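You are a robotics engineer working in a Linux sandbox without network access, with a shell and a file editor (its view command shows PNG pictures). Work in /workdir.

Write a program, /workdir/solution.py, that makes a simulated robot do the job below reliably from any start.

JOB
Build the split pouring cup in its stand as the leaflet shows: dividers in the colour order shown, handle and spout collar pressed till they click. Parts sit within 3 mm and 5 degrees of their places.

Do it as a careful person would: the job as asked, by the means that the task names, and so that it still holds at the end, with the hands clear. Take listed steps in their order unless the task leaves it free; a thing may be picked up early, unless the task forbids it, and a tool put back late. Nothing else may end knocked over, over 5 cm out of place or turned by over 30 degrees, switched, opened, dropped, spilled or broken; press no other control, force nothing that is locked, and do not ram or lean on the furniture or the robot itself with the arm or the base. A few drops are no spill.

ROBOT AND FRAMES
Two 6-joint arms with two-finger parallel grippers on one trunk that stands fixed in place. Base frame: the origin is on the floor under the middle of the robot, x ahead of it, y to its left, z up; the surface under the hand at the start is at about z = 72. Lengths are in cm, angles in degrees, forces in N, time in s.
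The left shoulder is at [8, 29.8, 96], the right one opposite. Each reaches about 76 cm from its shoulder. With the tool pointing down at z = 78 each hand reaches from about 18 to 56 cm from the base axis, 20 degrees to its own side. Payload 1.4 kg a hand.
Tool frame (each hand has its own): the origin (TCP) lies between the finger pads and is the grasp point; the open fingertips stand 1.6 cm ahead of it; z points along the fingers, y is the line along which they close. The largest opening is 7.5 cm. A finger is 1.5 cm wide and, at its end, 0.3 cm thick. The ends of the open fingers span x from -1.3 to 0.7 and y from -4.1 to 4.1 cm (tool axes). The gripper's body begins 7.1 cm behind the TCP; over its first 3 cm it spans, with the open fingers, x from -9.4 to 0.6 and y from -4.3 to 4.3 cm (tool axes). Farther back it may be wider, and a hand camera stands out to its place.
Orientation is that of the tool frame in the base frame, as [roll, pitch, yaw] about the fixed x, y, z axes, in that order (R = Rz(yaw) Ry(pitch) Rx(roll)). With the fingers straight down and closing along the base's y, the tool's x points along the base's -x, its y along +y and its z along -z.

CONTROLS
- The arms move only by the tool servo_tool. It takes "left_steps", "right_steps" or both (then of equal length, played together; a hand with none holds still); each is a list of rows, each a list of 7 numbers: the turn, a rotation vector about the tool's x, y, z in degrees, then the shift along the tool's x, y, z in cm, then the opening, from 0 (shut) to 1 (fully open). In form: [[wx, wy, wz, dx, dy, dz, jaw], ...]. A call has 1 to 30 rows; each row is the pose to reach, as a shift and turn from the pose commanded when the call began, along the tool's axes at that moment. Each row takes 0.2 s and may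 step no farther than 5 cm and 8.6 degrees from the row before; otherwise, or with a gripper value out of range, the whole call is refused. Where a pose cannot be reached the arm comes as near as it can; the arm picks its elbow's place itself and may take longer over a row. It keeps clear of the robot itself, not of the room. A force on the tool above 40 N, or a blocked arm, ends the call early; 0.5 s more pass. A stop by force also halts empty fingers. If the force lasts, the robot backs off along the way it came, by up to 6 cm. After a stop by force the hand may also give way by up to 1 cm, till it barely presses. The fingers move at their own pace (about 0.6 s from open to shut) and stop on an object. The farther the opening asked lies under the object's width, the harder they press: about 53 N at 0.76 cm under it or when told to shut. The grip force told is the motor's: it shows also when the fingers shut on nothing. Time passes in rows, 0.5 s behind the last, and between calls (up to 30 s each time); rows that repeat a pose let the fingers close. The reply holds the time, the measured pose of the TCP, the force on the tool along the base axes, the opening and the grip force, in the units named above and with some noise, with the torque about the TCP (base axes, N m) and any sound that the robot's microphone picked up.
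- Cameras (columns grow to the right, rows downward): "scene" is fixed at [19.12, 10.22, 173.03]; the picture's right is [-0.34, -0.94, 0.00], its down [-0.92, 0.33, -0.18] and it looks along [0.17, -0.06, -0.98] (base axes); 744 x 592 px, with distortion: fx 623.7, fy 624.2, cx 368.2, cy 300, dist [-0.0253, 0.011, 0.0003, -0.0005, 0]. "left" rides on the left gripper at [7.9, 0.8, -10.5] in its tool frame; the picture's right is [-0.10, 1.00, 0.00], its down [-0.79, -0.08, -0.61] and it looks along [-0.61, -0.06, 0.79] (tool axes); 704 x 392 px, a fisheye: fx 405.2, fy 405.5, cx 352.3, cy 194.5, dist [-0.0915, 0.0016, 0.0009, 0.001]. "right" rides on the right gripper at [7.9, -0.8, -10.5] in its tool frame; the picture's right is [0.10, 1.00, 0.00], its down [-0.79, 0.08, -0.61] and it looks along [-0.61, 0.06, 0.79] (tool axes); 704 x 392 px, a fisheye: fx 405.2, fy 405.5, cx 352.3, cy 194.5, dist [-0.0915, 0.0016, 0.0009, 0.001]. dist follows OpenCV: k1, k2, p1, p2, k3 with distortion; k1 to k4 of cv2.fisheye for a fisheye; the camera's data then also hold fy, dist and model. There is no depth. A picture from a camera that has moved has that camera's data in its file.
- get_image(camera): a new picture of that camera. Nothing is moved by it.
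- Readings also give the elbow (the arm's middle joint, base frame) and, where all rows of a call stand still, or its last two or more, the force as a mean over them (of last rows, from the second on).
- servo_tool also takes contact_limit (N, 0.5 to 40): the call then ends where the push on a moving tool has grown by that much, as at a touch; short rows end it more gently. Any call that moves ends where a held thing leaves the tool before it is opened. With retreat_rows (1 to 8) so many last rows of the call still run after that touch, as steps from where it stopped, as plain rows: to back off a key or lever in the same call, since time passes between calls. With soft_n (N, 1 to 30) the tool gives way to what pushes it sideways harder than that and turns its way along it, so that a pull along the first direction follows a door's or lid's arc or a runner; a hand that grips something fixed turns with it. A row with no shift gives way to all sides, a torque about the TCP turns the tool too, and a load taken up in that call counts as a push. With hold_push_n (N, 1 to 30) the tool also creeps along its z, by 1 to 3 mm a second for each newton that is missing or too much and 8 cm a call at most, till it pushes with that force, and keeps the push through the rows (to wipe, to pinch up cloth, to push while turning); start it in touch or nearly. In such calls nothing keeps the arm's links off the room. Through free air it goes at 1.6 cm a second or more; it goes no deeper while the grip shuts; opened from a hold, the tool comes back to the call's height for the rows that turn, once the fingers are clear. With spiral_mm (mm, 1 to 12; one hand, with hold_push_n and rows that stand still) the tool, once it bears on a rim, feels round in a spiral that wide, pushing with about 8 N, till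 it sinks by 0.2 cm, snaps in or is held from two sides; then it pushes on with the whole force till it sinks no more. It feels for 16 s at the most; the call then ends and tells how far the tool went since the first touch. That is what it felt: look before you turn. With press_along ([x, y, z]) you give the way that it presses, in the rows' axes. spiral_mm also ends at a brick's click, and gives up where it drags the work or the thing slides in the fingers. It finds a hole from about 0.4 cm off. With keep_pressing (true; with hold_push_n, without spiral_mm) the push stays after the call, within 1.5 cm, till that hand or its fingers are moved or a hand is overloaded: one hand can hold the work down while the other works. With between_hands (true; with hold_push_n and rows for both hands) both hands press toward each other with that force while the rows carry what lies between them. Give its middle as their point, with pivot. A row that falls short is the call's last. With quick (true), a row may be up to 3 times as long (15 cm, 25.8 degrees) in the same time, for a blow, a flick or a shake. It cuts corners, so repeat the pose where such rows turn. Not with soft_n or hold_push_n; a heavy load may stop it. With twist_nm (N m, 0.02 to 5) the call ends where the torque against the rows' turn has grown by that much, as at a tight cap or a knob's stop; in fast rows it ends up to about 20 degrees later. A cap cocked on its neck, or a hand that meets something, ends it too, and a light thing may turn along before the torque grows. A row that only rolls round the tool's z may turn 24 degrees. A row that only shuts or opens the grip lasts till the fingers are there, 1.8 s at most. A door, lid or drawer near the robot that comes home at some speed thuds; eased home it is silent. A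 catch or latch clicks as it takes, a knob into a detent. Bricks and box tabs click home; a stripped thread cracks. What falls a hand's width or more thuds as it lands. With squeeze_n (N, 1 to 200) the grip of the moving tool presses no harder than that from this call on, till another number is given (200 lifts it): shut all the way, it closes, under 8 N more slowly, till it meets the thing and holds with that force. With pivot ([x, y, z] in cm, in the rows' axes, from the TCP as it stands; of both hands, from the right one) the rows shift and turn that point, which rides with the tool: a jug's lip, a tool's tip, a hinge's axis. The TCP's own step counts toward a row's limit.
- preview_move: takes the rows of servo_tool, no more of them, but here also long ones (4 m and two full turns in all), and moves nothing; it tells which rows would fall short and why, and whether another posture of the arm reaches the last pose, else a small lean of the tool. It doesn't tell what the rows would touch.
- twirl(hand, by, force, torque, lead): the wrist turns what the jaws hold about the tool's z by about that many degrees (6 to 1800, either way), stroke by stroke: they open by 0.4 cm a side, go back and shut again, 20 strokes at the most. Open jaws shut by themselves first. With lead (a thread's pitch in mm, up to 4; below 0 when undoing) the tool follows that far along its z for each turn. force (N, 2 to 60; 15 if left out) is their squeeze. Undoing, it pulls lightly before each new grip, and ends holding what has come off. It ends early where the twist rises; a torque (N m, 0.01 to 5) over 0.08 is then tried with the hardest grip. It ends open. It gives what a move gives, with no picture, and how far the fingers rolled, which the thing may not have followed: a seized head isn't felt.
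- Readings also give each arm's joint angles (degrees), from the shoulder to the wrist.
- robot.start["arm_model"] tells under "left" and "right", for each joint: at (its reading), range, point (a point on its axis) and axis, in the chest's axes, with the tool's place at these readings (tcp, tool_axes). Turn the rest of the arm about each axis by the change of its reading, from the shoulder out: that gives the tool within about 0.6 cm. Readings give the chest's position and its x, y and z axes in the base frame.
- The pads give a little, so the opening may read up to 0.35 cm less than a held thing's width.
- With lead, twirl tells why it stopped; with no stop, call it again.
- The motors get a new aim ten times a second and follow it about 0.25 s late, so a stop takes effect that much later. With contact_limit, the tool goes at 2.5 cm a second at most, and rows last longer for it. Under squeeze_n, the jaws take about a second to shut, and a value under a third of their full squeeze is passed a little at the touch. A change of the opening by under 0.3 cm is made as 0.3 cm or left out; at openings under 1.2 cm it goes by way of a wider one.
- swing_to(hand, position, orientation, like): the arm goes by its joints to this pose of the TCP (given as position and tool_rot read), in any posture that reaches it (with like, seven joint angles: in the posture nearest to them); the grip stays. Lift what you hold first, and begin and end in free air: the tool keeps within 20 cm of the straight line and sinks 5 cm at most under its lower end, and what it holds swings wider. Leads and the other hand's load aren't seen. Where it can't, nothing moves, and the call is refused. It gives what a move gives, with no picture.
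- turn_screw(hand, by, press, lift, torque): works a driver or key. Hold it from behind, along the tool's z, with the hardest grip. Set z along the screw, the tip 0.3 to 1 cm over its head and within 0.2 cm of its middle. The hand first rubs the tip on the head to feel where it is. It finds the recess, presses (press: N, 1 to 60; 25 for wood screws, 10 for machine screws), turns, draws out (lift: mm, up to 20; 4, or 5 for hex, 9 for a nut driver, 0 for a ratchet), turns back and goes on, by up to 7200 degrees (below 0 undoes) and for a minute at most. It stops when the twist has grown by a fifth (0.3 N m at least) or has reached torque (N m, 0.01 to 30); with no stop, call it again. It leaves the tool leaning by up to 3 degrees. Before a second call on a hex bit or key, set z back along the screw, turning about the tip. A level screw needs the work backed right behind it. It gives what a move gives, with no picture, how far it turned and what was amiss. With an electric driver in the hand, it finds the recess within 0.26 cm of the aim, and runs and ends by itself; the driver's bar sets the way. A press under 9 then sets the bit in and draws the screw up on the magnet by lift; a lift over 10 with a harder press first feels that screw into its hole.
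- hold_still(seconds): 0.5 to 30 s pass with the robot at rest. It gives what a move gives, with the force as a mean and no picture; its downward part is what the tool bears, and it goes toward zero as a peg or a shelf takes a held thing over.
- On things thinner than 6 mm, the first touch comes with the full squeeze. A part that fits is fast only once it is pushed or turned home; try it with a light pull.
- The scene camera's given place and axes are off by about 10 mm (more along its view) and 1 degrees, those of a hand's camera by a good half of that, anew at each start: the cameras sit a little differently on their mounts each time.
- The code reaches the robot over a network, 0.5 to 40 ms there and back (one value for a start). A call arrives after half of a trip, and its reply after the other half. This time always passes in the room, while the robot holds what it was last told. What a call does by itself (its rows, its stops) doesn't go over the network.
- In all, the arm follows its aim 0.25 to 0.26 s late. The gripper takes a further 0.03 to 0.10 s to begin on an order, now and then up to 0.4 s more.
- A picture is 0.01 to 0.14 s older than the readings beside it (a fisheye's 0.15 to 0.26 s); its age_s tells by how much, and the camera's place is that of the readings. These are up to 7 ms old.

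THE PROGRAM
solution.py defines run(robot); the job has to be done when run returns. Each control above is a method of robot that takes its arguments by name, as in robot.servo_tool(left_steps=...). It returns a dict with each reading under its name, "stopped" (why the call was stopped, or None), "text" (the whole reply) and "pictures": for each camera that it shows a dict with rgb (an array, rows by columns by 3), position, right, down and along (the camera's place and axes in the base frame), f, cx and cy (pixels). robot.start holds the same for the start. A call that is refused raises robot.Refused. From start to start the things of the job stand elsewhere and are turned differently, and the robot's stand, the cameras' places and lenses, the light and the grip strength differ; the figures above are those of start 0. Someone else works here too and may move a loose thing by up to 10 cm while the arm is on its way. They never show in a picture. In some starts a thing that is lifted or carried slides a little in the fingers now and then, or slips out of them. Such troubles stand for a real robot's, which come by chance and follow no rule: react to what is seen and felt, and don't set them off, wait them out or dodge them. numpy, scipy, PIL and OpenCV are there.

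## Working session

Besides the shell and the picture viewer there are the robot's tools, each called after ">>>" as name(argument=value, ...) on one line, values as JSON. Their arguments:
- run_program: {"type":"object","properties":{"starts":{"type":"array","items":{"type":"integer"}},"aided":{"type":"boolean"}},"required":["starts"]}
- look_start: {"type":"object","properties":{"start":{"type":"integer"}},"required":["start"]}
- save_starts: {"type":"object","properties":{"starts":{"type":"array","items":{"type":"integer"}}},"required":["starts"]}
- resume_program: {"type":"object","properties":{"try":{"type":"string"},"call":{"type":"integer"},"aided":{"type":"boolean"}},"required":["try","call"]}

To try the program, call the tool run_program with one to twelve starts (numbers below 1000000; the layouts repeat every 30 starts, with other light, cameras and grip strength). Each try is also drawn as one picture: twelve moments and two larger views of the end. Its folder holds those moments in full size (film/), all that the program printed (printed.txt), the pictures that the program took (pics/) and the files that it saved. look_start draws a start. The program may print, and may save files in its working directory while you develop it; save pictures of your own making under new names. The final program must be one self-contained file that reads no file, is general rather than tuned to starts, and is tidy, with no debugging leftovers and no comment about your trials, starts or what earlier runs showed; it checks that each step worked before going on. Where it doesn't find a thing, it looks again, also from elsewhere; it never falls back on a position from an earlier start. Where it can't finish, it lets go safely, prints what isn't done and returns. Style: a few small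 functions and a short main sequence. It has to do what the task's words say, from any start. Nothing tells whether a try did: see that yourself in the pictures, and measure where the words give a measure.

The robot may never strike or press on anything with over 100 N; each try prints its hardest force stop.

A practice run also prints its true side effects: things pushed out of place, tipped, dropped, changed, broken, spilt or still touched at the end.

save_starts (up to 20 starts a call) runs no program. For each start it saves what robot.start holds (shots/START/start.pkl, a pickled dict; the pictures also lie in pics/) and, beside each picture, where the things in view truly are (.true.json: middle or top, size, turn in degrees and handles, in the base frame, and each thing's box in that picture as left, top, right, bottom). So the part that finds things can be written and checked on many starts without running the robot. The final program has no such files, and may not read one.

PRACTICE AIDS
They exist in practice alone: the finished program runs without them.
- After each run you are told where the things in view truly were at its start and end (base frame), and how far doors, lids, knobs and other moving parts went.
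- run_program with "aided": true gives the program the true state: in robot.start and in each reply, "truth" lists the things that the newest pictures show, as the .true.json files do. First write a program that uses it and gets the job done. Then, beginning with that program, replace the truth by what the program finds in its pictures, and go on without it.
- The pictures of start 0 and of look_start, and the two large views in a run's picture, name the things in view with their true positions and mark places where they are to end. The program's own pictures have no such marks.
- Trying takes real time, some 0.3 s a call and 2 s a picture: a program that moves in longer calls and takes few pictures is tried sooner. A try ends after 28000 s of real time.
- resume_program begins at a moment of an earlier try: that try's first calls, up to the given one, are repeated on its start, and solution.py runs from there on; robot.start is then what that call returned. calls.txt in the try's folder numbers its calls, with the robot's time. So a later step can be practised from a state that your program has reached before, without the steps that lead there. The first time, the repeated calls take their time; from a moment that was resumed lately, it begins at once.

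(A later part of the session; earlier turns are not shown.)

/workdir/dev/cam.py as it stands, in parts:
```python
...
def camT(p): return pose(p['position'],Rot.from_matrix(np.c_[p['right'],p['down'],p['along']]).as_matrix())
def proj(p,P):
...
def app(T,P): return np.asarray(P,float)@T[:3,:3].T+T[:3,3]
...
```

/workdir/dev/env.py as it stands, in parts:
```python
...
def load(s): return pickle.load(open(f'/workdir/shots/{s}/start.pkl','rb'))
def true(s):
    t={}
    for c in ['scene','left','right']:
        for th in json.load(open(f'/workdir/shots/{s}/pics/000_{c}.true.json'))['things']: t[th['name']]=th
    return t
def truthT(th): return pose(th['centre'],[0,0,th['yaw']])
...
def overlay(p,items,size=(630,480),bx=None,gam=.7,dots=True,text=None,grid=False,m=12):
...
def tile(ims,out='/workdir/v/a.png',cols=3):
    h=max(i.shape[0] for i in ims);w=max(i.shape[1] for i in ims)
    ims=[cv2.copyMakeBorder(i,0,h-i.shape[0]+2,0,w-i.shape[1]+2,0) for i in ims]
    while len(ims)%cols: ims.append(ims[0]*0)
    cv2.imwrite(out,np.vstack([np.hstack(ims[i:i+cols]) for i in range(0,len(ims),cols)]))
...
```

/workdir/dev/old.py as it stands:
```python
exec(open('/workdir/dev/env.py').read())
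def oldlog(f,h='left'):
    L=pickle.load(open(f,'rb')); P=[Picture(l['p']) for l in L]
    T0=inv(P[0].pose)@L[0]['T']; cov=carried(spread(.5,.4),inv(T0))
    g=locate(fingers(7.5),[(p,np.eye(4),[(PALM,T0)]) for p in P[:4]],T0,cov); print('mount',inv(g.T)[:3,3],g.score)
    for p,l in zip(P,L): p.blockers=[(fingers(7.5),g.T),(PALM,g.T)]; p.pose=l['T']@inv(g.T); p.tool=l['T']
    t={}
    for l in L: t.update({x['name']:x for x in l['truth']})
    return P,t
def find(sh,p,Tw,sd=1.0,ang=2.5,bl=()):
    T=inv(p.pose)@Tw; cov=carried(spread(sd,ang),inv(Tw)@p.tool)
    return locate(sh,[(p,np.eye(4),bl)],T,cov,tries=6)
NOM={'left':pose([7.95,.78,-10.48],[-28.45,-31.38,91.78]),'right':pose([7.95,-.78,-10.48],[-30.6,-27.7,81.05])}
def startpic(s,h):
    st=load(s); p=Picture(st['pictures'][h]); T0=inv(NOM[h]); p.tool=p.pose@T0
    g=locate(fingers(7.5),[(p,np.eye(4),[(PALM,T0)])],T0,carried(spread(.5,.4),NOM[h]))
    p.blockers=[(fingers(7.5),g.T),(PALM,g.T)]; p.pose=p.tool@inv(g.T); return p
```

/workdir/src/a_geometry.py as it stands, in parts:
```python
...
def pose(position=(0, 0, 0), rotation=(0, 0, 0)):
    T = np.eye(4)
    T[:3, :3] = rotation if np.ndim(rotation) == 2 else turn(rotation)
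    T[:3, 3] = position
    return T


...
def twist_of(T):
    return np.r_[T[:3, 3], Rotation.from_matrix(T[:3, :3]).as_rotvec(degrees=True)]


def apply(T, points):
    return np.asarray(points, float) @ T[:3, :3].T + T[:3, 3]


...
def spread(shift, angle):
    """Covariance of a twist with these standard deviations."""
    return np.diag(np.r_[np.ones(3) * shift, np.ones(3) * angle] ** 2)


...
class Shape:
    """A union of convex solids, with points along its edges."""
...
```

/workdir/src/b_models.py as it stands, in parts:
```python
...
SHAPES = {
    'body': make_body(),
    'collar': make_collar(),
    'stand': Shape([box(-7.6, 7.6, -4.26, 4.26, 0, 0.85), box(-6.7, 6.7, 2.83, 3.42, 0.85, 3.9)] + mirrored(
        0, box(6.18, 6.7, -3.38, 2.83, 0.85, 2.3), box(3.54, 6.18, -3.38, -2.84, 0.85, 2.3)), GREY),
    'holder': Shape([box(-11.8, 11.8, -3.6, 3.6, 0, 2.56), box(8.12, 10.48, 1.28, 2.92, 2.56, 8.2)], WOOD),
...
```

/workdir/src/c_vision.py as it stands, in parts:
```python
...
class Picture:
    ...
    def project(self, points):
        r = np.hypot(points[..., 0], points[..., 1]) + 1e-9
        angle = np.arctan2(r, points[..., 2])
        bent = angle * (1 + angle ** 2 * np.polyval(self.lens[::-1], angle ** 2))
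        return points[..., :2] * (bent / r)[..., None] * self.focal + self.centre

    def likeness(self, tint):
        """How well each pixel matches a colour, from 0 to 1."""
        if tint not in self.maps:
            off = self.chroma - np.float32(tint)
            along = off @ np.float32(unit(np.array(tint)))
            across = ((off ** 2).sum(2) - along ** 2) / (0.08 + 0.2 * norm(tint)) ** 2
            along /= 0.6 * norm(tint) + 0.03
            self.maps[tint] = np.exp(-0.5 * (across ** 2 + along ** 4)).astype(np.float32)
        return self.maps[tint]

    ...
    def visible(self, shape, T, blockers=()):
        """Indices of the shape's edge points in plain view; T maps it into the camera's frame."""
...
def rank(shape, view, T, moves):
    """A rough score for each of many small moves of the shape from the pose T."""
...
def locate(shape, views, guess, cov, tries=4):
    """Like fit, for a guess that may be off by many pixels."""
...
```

```bash
cd /workdir; python3 - <<'E'
s=open('/workdir/src/c_vision.py').read()
s=s.replace("""        if tint not in self.maps:
            off =""","""        if tint is None:
            return np.ones(self.rgb.shape[:2], np.float32)
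        if tint not in self.maps:
            off =""")
s+='''

def search(shape, view, near, radius):
    """Looks for a shape standing on the table, turned any way, within a radius of a place."""
    picture, frame, _ = view
    cells = np.arange(-(radius // 8), radius // 8 + 1) * 8
    grid = np.array([pose((x, y, 0)) for x in np.arange(-6, 6.1, 1) for y in np.arange(-6, 6.1, 1)
                     if np.hypot(x, y) < 5.7])
    rough = []
    for x, y in itertools.product(near[0] + cells, near[1] + cells):
        middle = apply(frame, (x, y, TABLE + 2))
        if norm(middle) < 62 and (abs(picture.project(middle) / picture.size - 0.5) < 0.55).all():
            for yaw in np.arange(0, 360, 8):
                T = pose((x, y, TABLE), (0, 0, yaw))
                scores = rank(shape, view, T, grid)
                rough.append((scores.max(), T @ grid[scores.argmax()]))
    distinct = []
    for _, T in sorted(rough, key=lambda r: -r[0])[:80]:
        if all(norm(twist_of(inv(T) @ other) / [3, 3, 3, 20, 20, 20]) > 1 for other in distinct):
            distinct.append(T)
    found = [locate(shape, [view], T, spread((0.8, 0.8, 1), (2.5, 2.5, 4)), 1) for T in distinct[:8]]
    return sorted(found, key=lambda sighting: -sighting.support * sighting.score)
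'''
open('/workdir/src/c_vision.py','w').write(s)
E
cat >> src/b_models.py <<'E'

TABLE = 72.0
SLOTS = [pose((x, 0, 0.6)) for x in (-9.8, -6.2, -2.6, 1.0, 4.6)]  # in the holder
POST = pose((9.3, 2.1, 5.65))
RACK = Shape(SHAPES['holder'].solids + [apply(POST, s) for s in SHAPES['handle'].solids]
             + [apply(T, s) for T in SLOTS for s in SHAPES['red'].solids], step=0.9)
E
cat > dev/t_search.py <<'E'
exec(open('/workdir/dev/old.py').read())
OFF={'body':('split cup body',[0,.65,-4.25]),'collar':('spout collar',[0,-1.6,-1.4]),'stand':('cup stand',[0,0,-2.1]),'holder':('divider holder',[0,0,-4.1])}
for s in map(int,sys.argv[1:]):
    t=true(s)
    for h in ('left','right'):
        p=startpic(s,h); out=[]
        for n,(k,o) in OFF.items():
            if k not in t: continue
            sh=RACK if n=='holder' else SHAPES[n]; W=truthT(t[k])@pose(o); t0=time.time()
            F=search(sh,(p,inv(p.pose),()),(58,10),32); ok=[norm(twist_of(inv(W)@f.T)/[5,5,5,15,15,15])<1 for f in F]
            g=[f for f,o in zip(F,ok) if o]; b=[f for f,o in zip(F,ok) if not o]; vis=len(p.visible(sh,inv(p.pose)@W))
            out.append('%s v%3d %s|%s %.0fs'%(n[:4],vis,'%3d %.2f'%(g[0].support,g[0].score) if g else '  -     ','%3d %.2f'%(b[0].support,b[0].score) if b else '  -     ',time.time()-t0))
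        print('%2d'%s,h[0],'  '.join(out),flush=True)
E
export OMP_NUM_THREADS=1 OPENBLAS_NUM_THREADS=1; (python3 dev/t_search.py 0 1 2 3 4 5 6 > v/s1.txt &  python3 dev/t_search.py 7 8 9 10 11 12 13 > v/s2.txt; wait); cat v/s1.txt v/s2.txt
```

```text
 0 l body v 51   -     |209 0.54 2s  coll v638 278 0.44|147 0.27 3s  stan v467 289 0.62|198 0.43 3s  hold v304 196 0.64|187 0.55 2s
 0 r body v 67   -     |143 0.39 2s  coll v 45   -     | 61 0.23 3s  stan v430 256 0.56|160 0.44 2s  hold v209 176 0.68|127 0.54 2s
 1 l body v132  86 0.60|220 0.54 2s  coll v467 250 0.57|158 0.37 3s  stan v239 166 0.65|187 0.40 3s  hold v323 193 0.59|166 0.50 2s
 1 r body v 10   -     |141 0.38 2s  coll v113   -     | 95 0.28 3s  stan v448 199 0.52|119 0.50 2s  hold v167 144 0.65| 86 0.52 2s
 2 l body v171 104 0.84| 83 0.86 2s  coll v519 324 0.61|214 0.38 3s  stan v235 144 0.64|117 0.53 2s  hold v336 201 0.62|168 0.51 2s
 2 r body v  0   -     |105 0.60 2s  coll v380 221 0.47|168 0.31 3s  stan v280  79 0.29|176 0.41 2s  hold v302 213 0.71|186 0.63 2s
 3 l body v256 142 0.74| 97 0.76 2s  coll v602 284 0.47|201 0.38 3s  stan v267 183 0.61|144 0.31 2s  hold v329 180 0.59|146 0.48 3s
 3 r body v 36   -     |150 0.56 2s  coll v363 120 0.40| 86 0.41 3s  stan v468 265 0.57|182 0.45 2s  hold v301 177 0.66|120 0.48 2s
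 4 l body v 89  69 0.88|138 0.62 2s  coll v474 268 0.51|174 0.37 3s  stan v238 149 0.62|180 0.47 2s  hold v296 188 0.65|160 0.57 2s
 4 r body v 89   -     |117 0.67 2s  coll v568 265 0.47|180 0.35 3s  stan v201  89 0.46|136 0.47 2s  hold v325 225 0.64|174 0.59 2s
 5 l body v 30   -     |139 0.44 2s  coll v520 289 0.56|188 0.31 3s  stan v485 298 0.61|217 0.45 3s  hold v301 194 0.62|173 0.56 3s
 5 r body v  0   -     | 88 0.20 2s  coll v518   -     |188 0.35 3s  stan v435 133 0.32|137 0.29 2s  hold v344 205 0.60|167 0.51 2s
 6 l body v 37   -     |176 0.64 2s  coll v602 353 0.61|239 0.54 3s  stan v212   -     |174 0.69 2s  hold v293 160 0.60|136 0.50 2s
 6 r body v 35   -     |113 0.56 2s  coll v 15   -     |149 0.28 3s  stan v457 193 0.52|169 0.36 3s  hold v146   -     | 87 0.30 2s
 7 l body v 28   -     |231 0.68 2s  coll v535 337 0.62|210 0.36 3s  stan v256 209 0.70|198 0.58 3s  hold v307 206 0.70|187 0.63 2s
 7 r body v 38   -     |147 0.44 2s  coll v254 134 0.59| 93 0.24 3s  stan v468 242 0.52|100 0.49 2s  hold v303 177 0.60|164 0.58 2s
 8 l body v330 257 0.73|229 0.76 3s  coll v453 260 0.62|222 0.37 4s  stan v466 327 0.67|258 0.59 3s  hold v297 216 0.69|192 0.63 3s
 8 r body v121 125 0.56| 92 0.60 2s  coll v288  97 0.49|104 0.39 3s  stan v467 161 0.39|126 0.29 2s  hold v285 180 0.56| 96 0.34 2s
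 9 l body v 69   -     |125 0.32 2s  coll v614 299 0.53|136 0.43 3s  stan v197   -     |121 0.31 2s  hold v290 177 0.61|148 0.51 2s
 9 r body v 47   -     |179 0.44 2s  coll v  0   -     | 64 0.14 3s  stan v466 264 0.57|151 0.35 2s  hold v219 129 0.65|108 0.37 2s
10 l body v265 231 0.68|218 0.59 2s  coll v515 242 0.46|159 0.38 3s  stan v273 131 0.55|220 0.45 2s  hold v301 200 0.65|161 0.52 2s
10 r body v267   -     | 75 0.41 2s  coll v559 330 0.59|230 0.46 3s  stan v195 104 0.58|163 0.38 2s  hold v260 158 0.60|128 0.44 2s
11 l body v 78   -     |171 0.46 2s  coll v272  21 0.10| 68 0.12 3s  stan v181   -     |135 0.33 3s  hold v306 182 0.65|139 0.51 2s
11 r body v 51   -     |166 0.53 2s  coll v  0   -     | 53 0.12 2s  stan v453 237 0.56|186 0.39 2s  hold v280 178 0.62| 98 0.36 2s
12 l body v 29   -     |105 0.30 2s  coll v388 266 0.64|240 0.46 3s  hold v248 146 0.69|123 0.53 2s
12 r body v175   -     |124 0.35 2s  coll v521   -     |317 0.61 3s  hold v206 124 0.66|104 0.33 2s
13 l body v 48   -     |176 0.45 2s  coll v530 339 0.63|243 0.39 3s  stan v257   -     |197 0.43 3s  hold v282 174 0.62|154 0.57 2s
13 r body v 21   -     |155 0.42 2s  coll v 66   -     | 70 0.15 3s  stan v467 254 0.56|171 0.35 2s  hold v184 120 0.58| 75 0.33 2s
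```

```bash
cd /workdir; cat > dev/t_s2.py <<'E'
exec(open('/workdir/dev/old.py').read())
OFF={'body':('split cup body',[0,.65,-4.25]),'collar':('spout collar',[0,-1.6,-1.4]),'stand':('cup stand',[0,0,-2.1]),'holder':('divider holder',[0,0,-4.1])}
ims=[]
for s,h,n in ((2,'left','body'),(7,'left','body'),(8,'left','body'),(0,'left','body'),(6,'left','stand'),(7,'left','stand'),(12,'right','collar'),(5,'right','collar'),(13,'left','stand')):
    p=startpic(s,h); k,o=OFF[n]; W=truthT(true(s)[k])@pose(o); sh=SHAPES[n]
    F=[f for f in search(sh,(p,inv(p.pose),()),(58,10),32) if norm(twist_of(inv(W)@f.T)/[5,5,5,15,15,15])>1]
    ims.append(overlay(p,[(sh,inv(p.pose)@F[0].T)],bx=(0,0,704,392),size=(630,400),text='%d %s %s'%(s,n,twist_of(inv(W)@F[0].T).round())))
tile(ims)
E
python3 dev/t_s2.py
```

```text
(no output)
```

View /workdir/v/a.png

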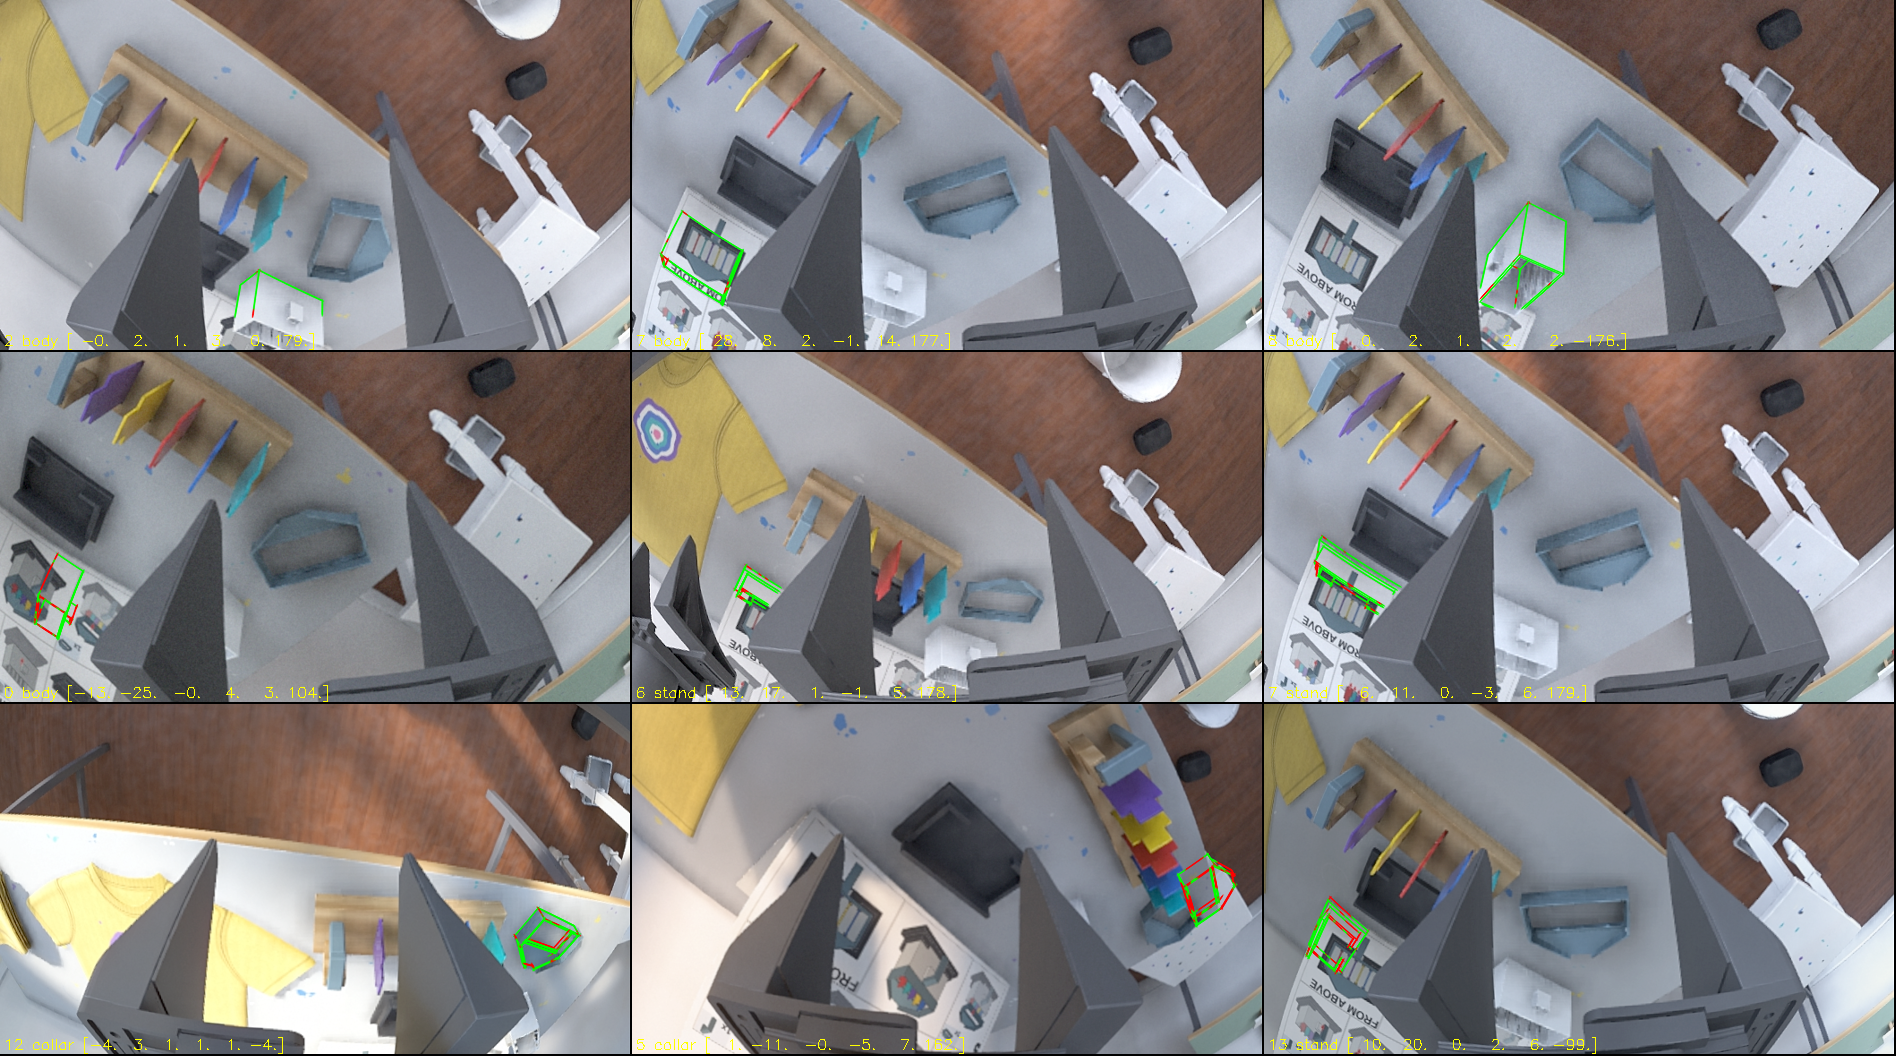

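```bash
cd /workdir; python3 - <<'E'
import sys; sys.path.insert(0,'dev')
from fit import *
ims=[]
for s in (5,19,7,28,22,10):
    st=load(s); t=true(s)
    if 'split cup leaflet' in t: th=t['split cup leaflet']; W=pose(th['centre'],rv([0,0,th['yaw']]))
    else: th=t['cup stand']; W=pose(th['centre'],rv([0,0,th['yaw']]))@pose([0,20,11.2])
    p=st['pictures']['scene']; T=inv(camT(p))@W@pose(R=rv([54,0,0]))
    u,v=np.meshgrid(np.arange(-26,26,1/12),np.arange(20,-20,-1/12)); uv=proj(p,app(T,np.stack([u,v,0*u],-1))).astype(np.float32)
    ims.append(cv2.remap(p['rgb'][...,::-1],uv,None,cv2.INTER_CUBIC))
tile(ims,'v/a.png',3)
E
```

```text
(no output)
```

View /workdir/v/a.png

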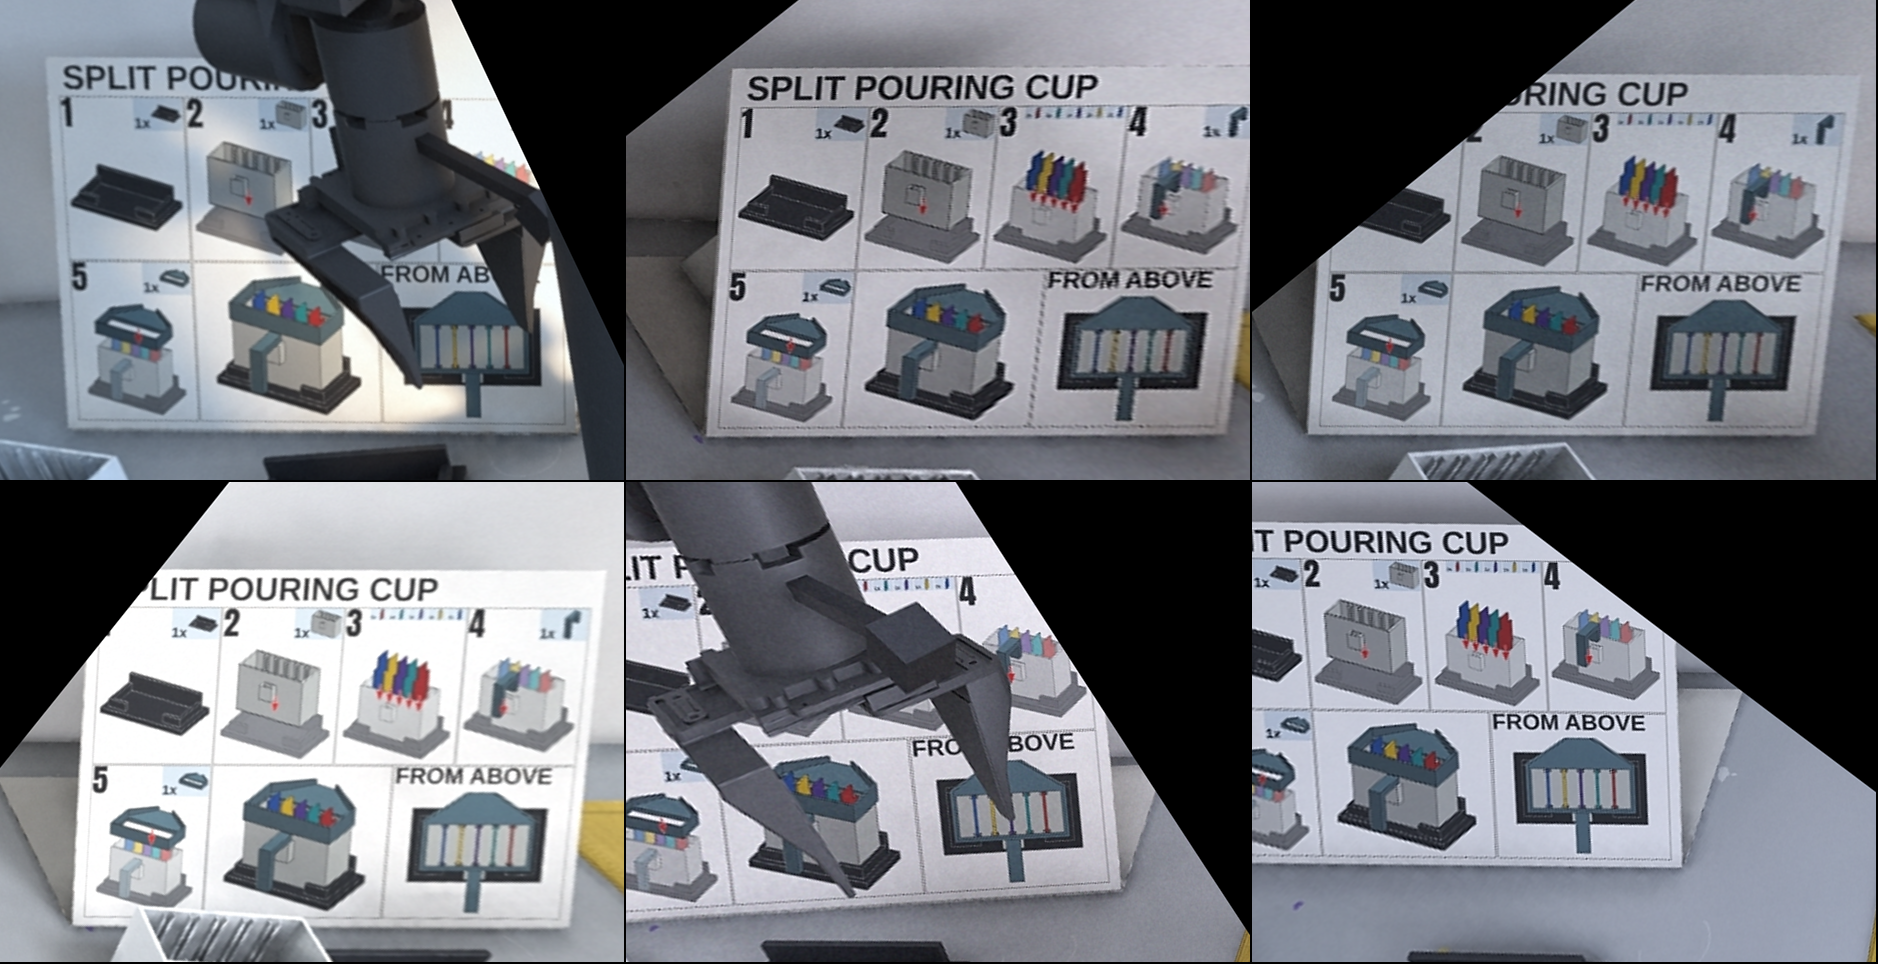

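```bash
cd /workdir; ls; ls src dev runs; wc -l src/*.py dev/*.py; cat src/a_geometry.py src/b_models.py
```

```text
dev
pics
runs
shots
solution.py
src
start0
v
dev:
__pycache__
cam.py
crop.py
env.py
fit.py
kin.py
lib0.py
m_body.py
m_body2.py
m_collar.py
m_err.py
m_fing.py
m_fing2.py
m_gauge.py
m_gauge2.py
m_hold.py
m_stand.py
mont.py
old.py
sheet.py
show.py
t1.py
t2.py
t3.py
t4.py
t5.py
t_ik.py
t_s2.py
t_search.py
tab.py

runs:
003_start5
004_start3
005_start3
006_start26
007_start26
008_start26
009_start1

src:
a_geometry.py
b_models.py
c_vision.py
d_arm.py
  100 src/a_geometry.py
   56 src/b_models.py
  190 src/c_vision.py
   51 src/d_arm.py
   34 dev/cam.py
    8 dev/crop.py
   68 dev/env.py
  153 dev/fit.py
   44 dev/kin.py
   81 dev/lib0.py
   13 dev/m_body.py
   12 dev/m_body2.py
   18 dev/m_collar.py
   24 dev/m_err.py
   27 dev/m_fing.py
   53 dev/m_fing2.py
   24 dev/m_gauge.py
   28 dev/m_gauge2.py
   26 dev/m_hold.py
   13 dev/m_stand.py
   15 dev/mont.py
   17 dev/old.py
   17 dev/sheet.py
   14 dev/show.py
   17 dev/t1.py
   14 dev/t2.py
    6 dev/t3.py
    7 dev/t4.py
    8 dev/t5.py
    5 dev/t_ik.py
    8 dev/t_s2.py
   13 dev/t_search.py
   11 dev/tab.py
 1175 total
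import functools
import itertools

import cv2
import numpy as np
from numpy.linalg import inv, norm
from scipy.spatial import ConvexHull
from scipy.spatial.transform import Rotation


# ---------------------------------------------------------------- geometry
# Poses are 4x4 matrices. A twist is a shift (cm) and a rotation vector (degrees).

def turn(vector):
    return cv2.Rodrigues(np.radians(np.asarray(vector, float)))[0]


def pose(position=(0, 0, 0), rotation=(0, 0, 0)):
    T = np.eye(4)
    T[:3, :3] = rotation if np.ndim(rotation) == 2 else turn(rotation)
    T[:3, 3] = position
    return T


def moved(twist):
    return pose(twist[:3], twist[3:])


def twist_of(T):
    return np.r_[T[:3, 3], Rotation.from_matrix(T[:3, :3]).as_rotvec(degrees=True)]


def apply(T, points):
    return np.asarray(points, float) @ T[:3, :3].T + T[:3, 3]


def unit(v):
    return v / (norm(v, axis=-1, keepdims=True) + 1e-12)


def spread(shift, angle):
    """Covariance of a twist with these standard deviations."""
    return np.diag(np.r_[np.ones(3) * shift, np.ones(3) * angle] ** 2)


def carried(cov, T):
    """Covariance of a twist, given in the frame that T maps from, in the frame it maps to."""
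    A = np.kron(np.eye(2), T[:3, :3])
    A[:3, 3:] = np.radians(np.cross(T[:3, 3], T[:3, :3].T).T)
    return A @ cov @ A.T


def box(x0, x1, y0, y1, z0, z1):
    return np.array(list(itertools.product((x0, x1), (y0, y1), (z0, z1))), float)


def mirrored(axis, *solids):
    return [s * np.where(np.arange(3) == axis, k, 1) for s in solids for k in (1, -1)]


class Shape:
    """A union of convex solids, with points along its edges."""

    def __init__(self, solids, tint=None, step=0.35):
        self.solids, self.tint = solids, tint
        planes, points, ways = [], [], []
        for corners in solids:
            hull = ConvexHull(corners)
            faces = hull.equations
            planes.append(faces[np.unique(faces.round(4) + 0, axis=0, return_index=True)[1]])
            for (i, k), j in np.ndenumerate(hull.neighbors):
                if j > i and faces[i, :3] @ faces[j, :3] < 0.985:
                    a, b = corners[np.delete(hull.simplices[i], k)]
                    n = max(1, round(norm(b - a) / step))
                    points += [a + (b - a) * (t + 0.5) / n for t in range(n)]
                    ways += [unit(b - a)] * n
        most = max(map(len, planes))
        self.planes = np.array([np.resize(p, (most, 4)) for p in planes], np.float32)
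        points, ways = np.array(points), np.array(ways)
        u = unit(np.cross(ways, [0.31, 0.57, 0.76]))
        ring = [np.cos(a) * u + np.sin(a) * np.cross(ways, u) for a in np.arange(24) * np.pi / 12]
        inside = sum(self.distance(points + 0.03 * r) < 1e-5 for r in ring)
        real = (inside != 12) & (inside < 22)
        self.points, self.ways = points[real], ways[real]

    def heights(self, points):
        flat = self.planes.reshape(-1, 4)
        values = flat[:, :3] @ np.float32(points).reshape(-1, 3).T + flat[:, 3:]
        return values.reshape(*self.planes.shape[:2], -1)

    def distance(self, points):
        """Lower bound of each point's distance from the shape; negative inside."""
        return self.heights(points).max(1).min(0)

    def hides(self, points, eye, grow=-0.01):
        a, b = self.heights(points) - grow, self.heights(eye) - grow
        crossing = a / (a - b + 1e-9)
        enter = np.where(a > b, crossing, 0).max(1)
        leave = np.where(a <= b, crossing, 1).min(1)
        return (np.maximum(enter, 0) < np.minimum(leave, 1)).any(0)
# ---------------------------------------------------------------- shapes (cm)

GREY = (0.0, 0.0)
FINGER = ((1.6, -0.29, 0.34), (0.5, -1.64, 0.52), (-1.2, -3.2, 0.87), (-2.8, -4.63, 1.57),
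          (-4.0, -6.16, 2.08), (-4.91, -8.45, 2.43), (-6.2, -9.4, 2.43))  # z, back, thickness


@functools.lru_cache(None)
def fingers(width):
    cuts = [[(x, y + width / 2, z) for x in (0.67, back) for y in (0.075 - 0.059 * z, thick)]
            for z, back, thick in FINGER]
    return Shape(mirrored(1, *(np.array(a + b) for a, b in zip(cuts, cuts[1:]))), GREY, 0.25)


PALM = Shape([box(-9.4, 0.5, -4.6, 4.6, -10, -5.2)], step=9)


def prism(corners, z0, z1):
    return np.array([(x, y, z) for x, y in corners for z in (z0, z1)], float)


def make_body():
    walls = (mirrored(0, box(5.75, 6, -2.7, 2.7, 0.17, 8.5)) + mirrored(1, box(-5.75, 5.75, 2.45, 2.7, 0.17, 8.5))
             + [box(-5.75, 5.75, -2.45, 2.45, 0.17, 0.42)])
    socket = mirrored(0, box(0.88, 1.13, -3.96, -2.7, 4, 6.58)) + [box(-0.88, 0.88, -3.96, -3.71, 4, 6.58)]
    return Shape(walls + socket, GREY)


def make_collar():
    frame = ([box(-6.25, 6.25, -2.93, -2.7, 0, 2.3), box(-6.25, 6.25, 2.7, 2.93, 0, 1.0)]
             + mirrored(0, box(6.02, 6.25, -2.7, 2.93, 0, 2.3), box(5.75, 6.02, -2.7, 2.7, 0.92, 1.0))
             + mirrored(1, box(-5.75, 5.75, 2.44, 2.7, 0.92, 1.0)))
    wing = np.vstack([prism([(6.25, 2.95), (6.1, 2.76)], 1, 2.3), prism([(1.48, 6.2), (1.33, 6.0)], 1.8, 2.8)])
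    plate = np.vstack([prism([(6, 2.93), (-6, 2.93)], 0.8, 1), prism([(1.33, 6.15), (-1.33, 6.15)], 1.8, 2)])
    return Shape(frame + mirrored(0, wing) + [plate], SLATE)


SLATE, WOOD = (-0.19, 0.1), (0.19, -0.27)
TINTS = {'teal': (-1.15, 0.04), 'blue': (-0.7, 0.6), 'red': (1.15, -0.18), 'yellow': (0.2, -1.3), 'purple': (0.34, 0.68)}
SHAPES = {
    'body': make_body(),
    'collar': make_collar(),
    'stand': Shape([box(-7.6, 7.6, -4.26, 4.26, 0, 0.85), box(-6.7, 6.7, 2.83, 3.42, 0.85, 3.9)] + mirrored(
        0, box(6.18, 6.7, -3.38, 2.83, 0.85, 2.3), box(3.54, 6.18, -3.38, -2.84, 0.85, 2.3)), GREY),
    'holder': Shape([box(-11.8, 11.8, -3.6, 3.6, 0, 2.56), box(8.12, 10.48, 1.28, 2.92, 2.56, 8.2)], WOOD),
    'handle': Shape([box(-0.8, 0.8, -4.6, 0.4, 2.5, 3.5), box(-0.68, 0.68, -4.6, -3.6, -2.5, 2.5),
                     box(-0.8, 0.8, -0.4, 0.4, 0, 2.5)], SLATE, 0.25),
    **{colour: Shape([box(-0.15, 0.15, -2.35, 2.35, 0, 7.9), box(-0.15, 0.15, -1.35, 1.35, 7.9, 9.9)], tint)
       for colour, tint in TINTS.items()},
}

TABLE = 72.0
SLOTS = [pose((x, 0, 0.6)) for x in (-9.8, -6.2, -2.6, 1.0, 4.6)]  # in the holder
POST = pose((9.3, 2.1, 5.65))
RACK = Shape(SHAPES['holder'].solids + [apply(POST, s) for s in SHAPES['handle'].solids]
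             + [apply(T, s) for T in SLOTS for s in SHAPES['red'].solids], step=0.9)
```

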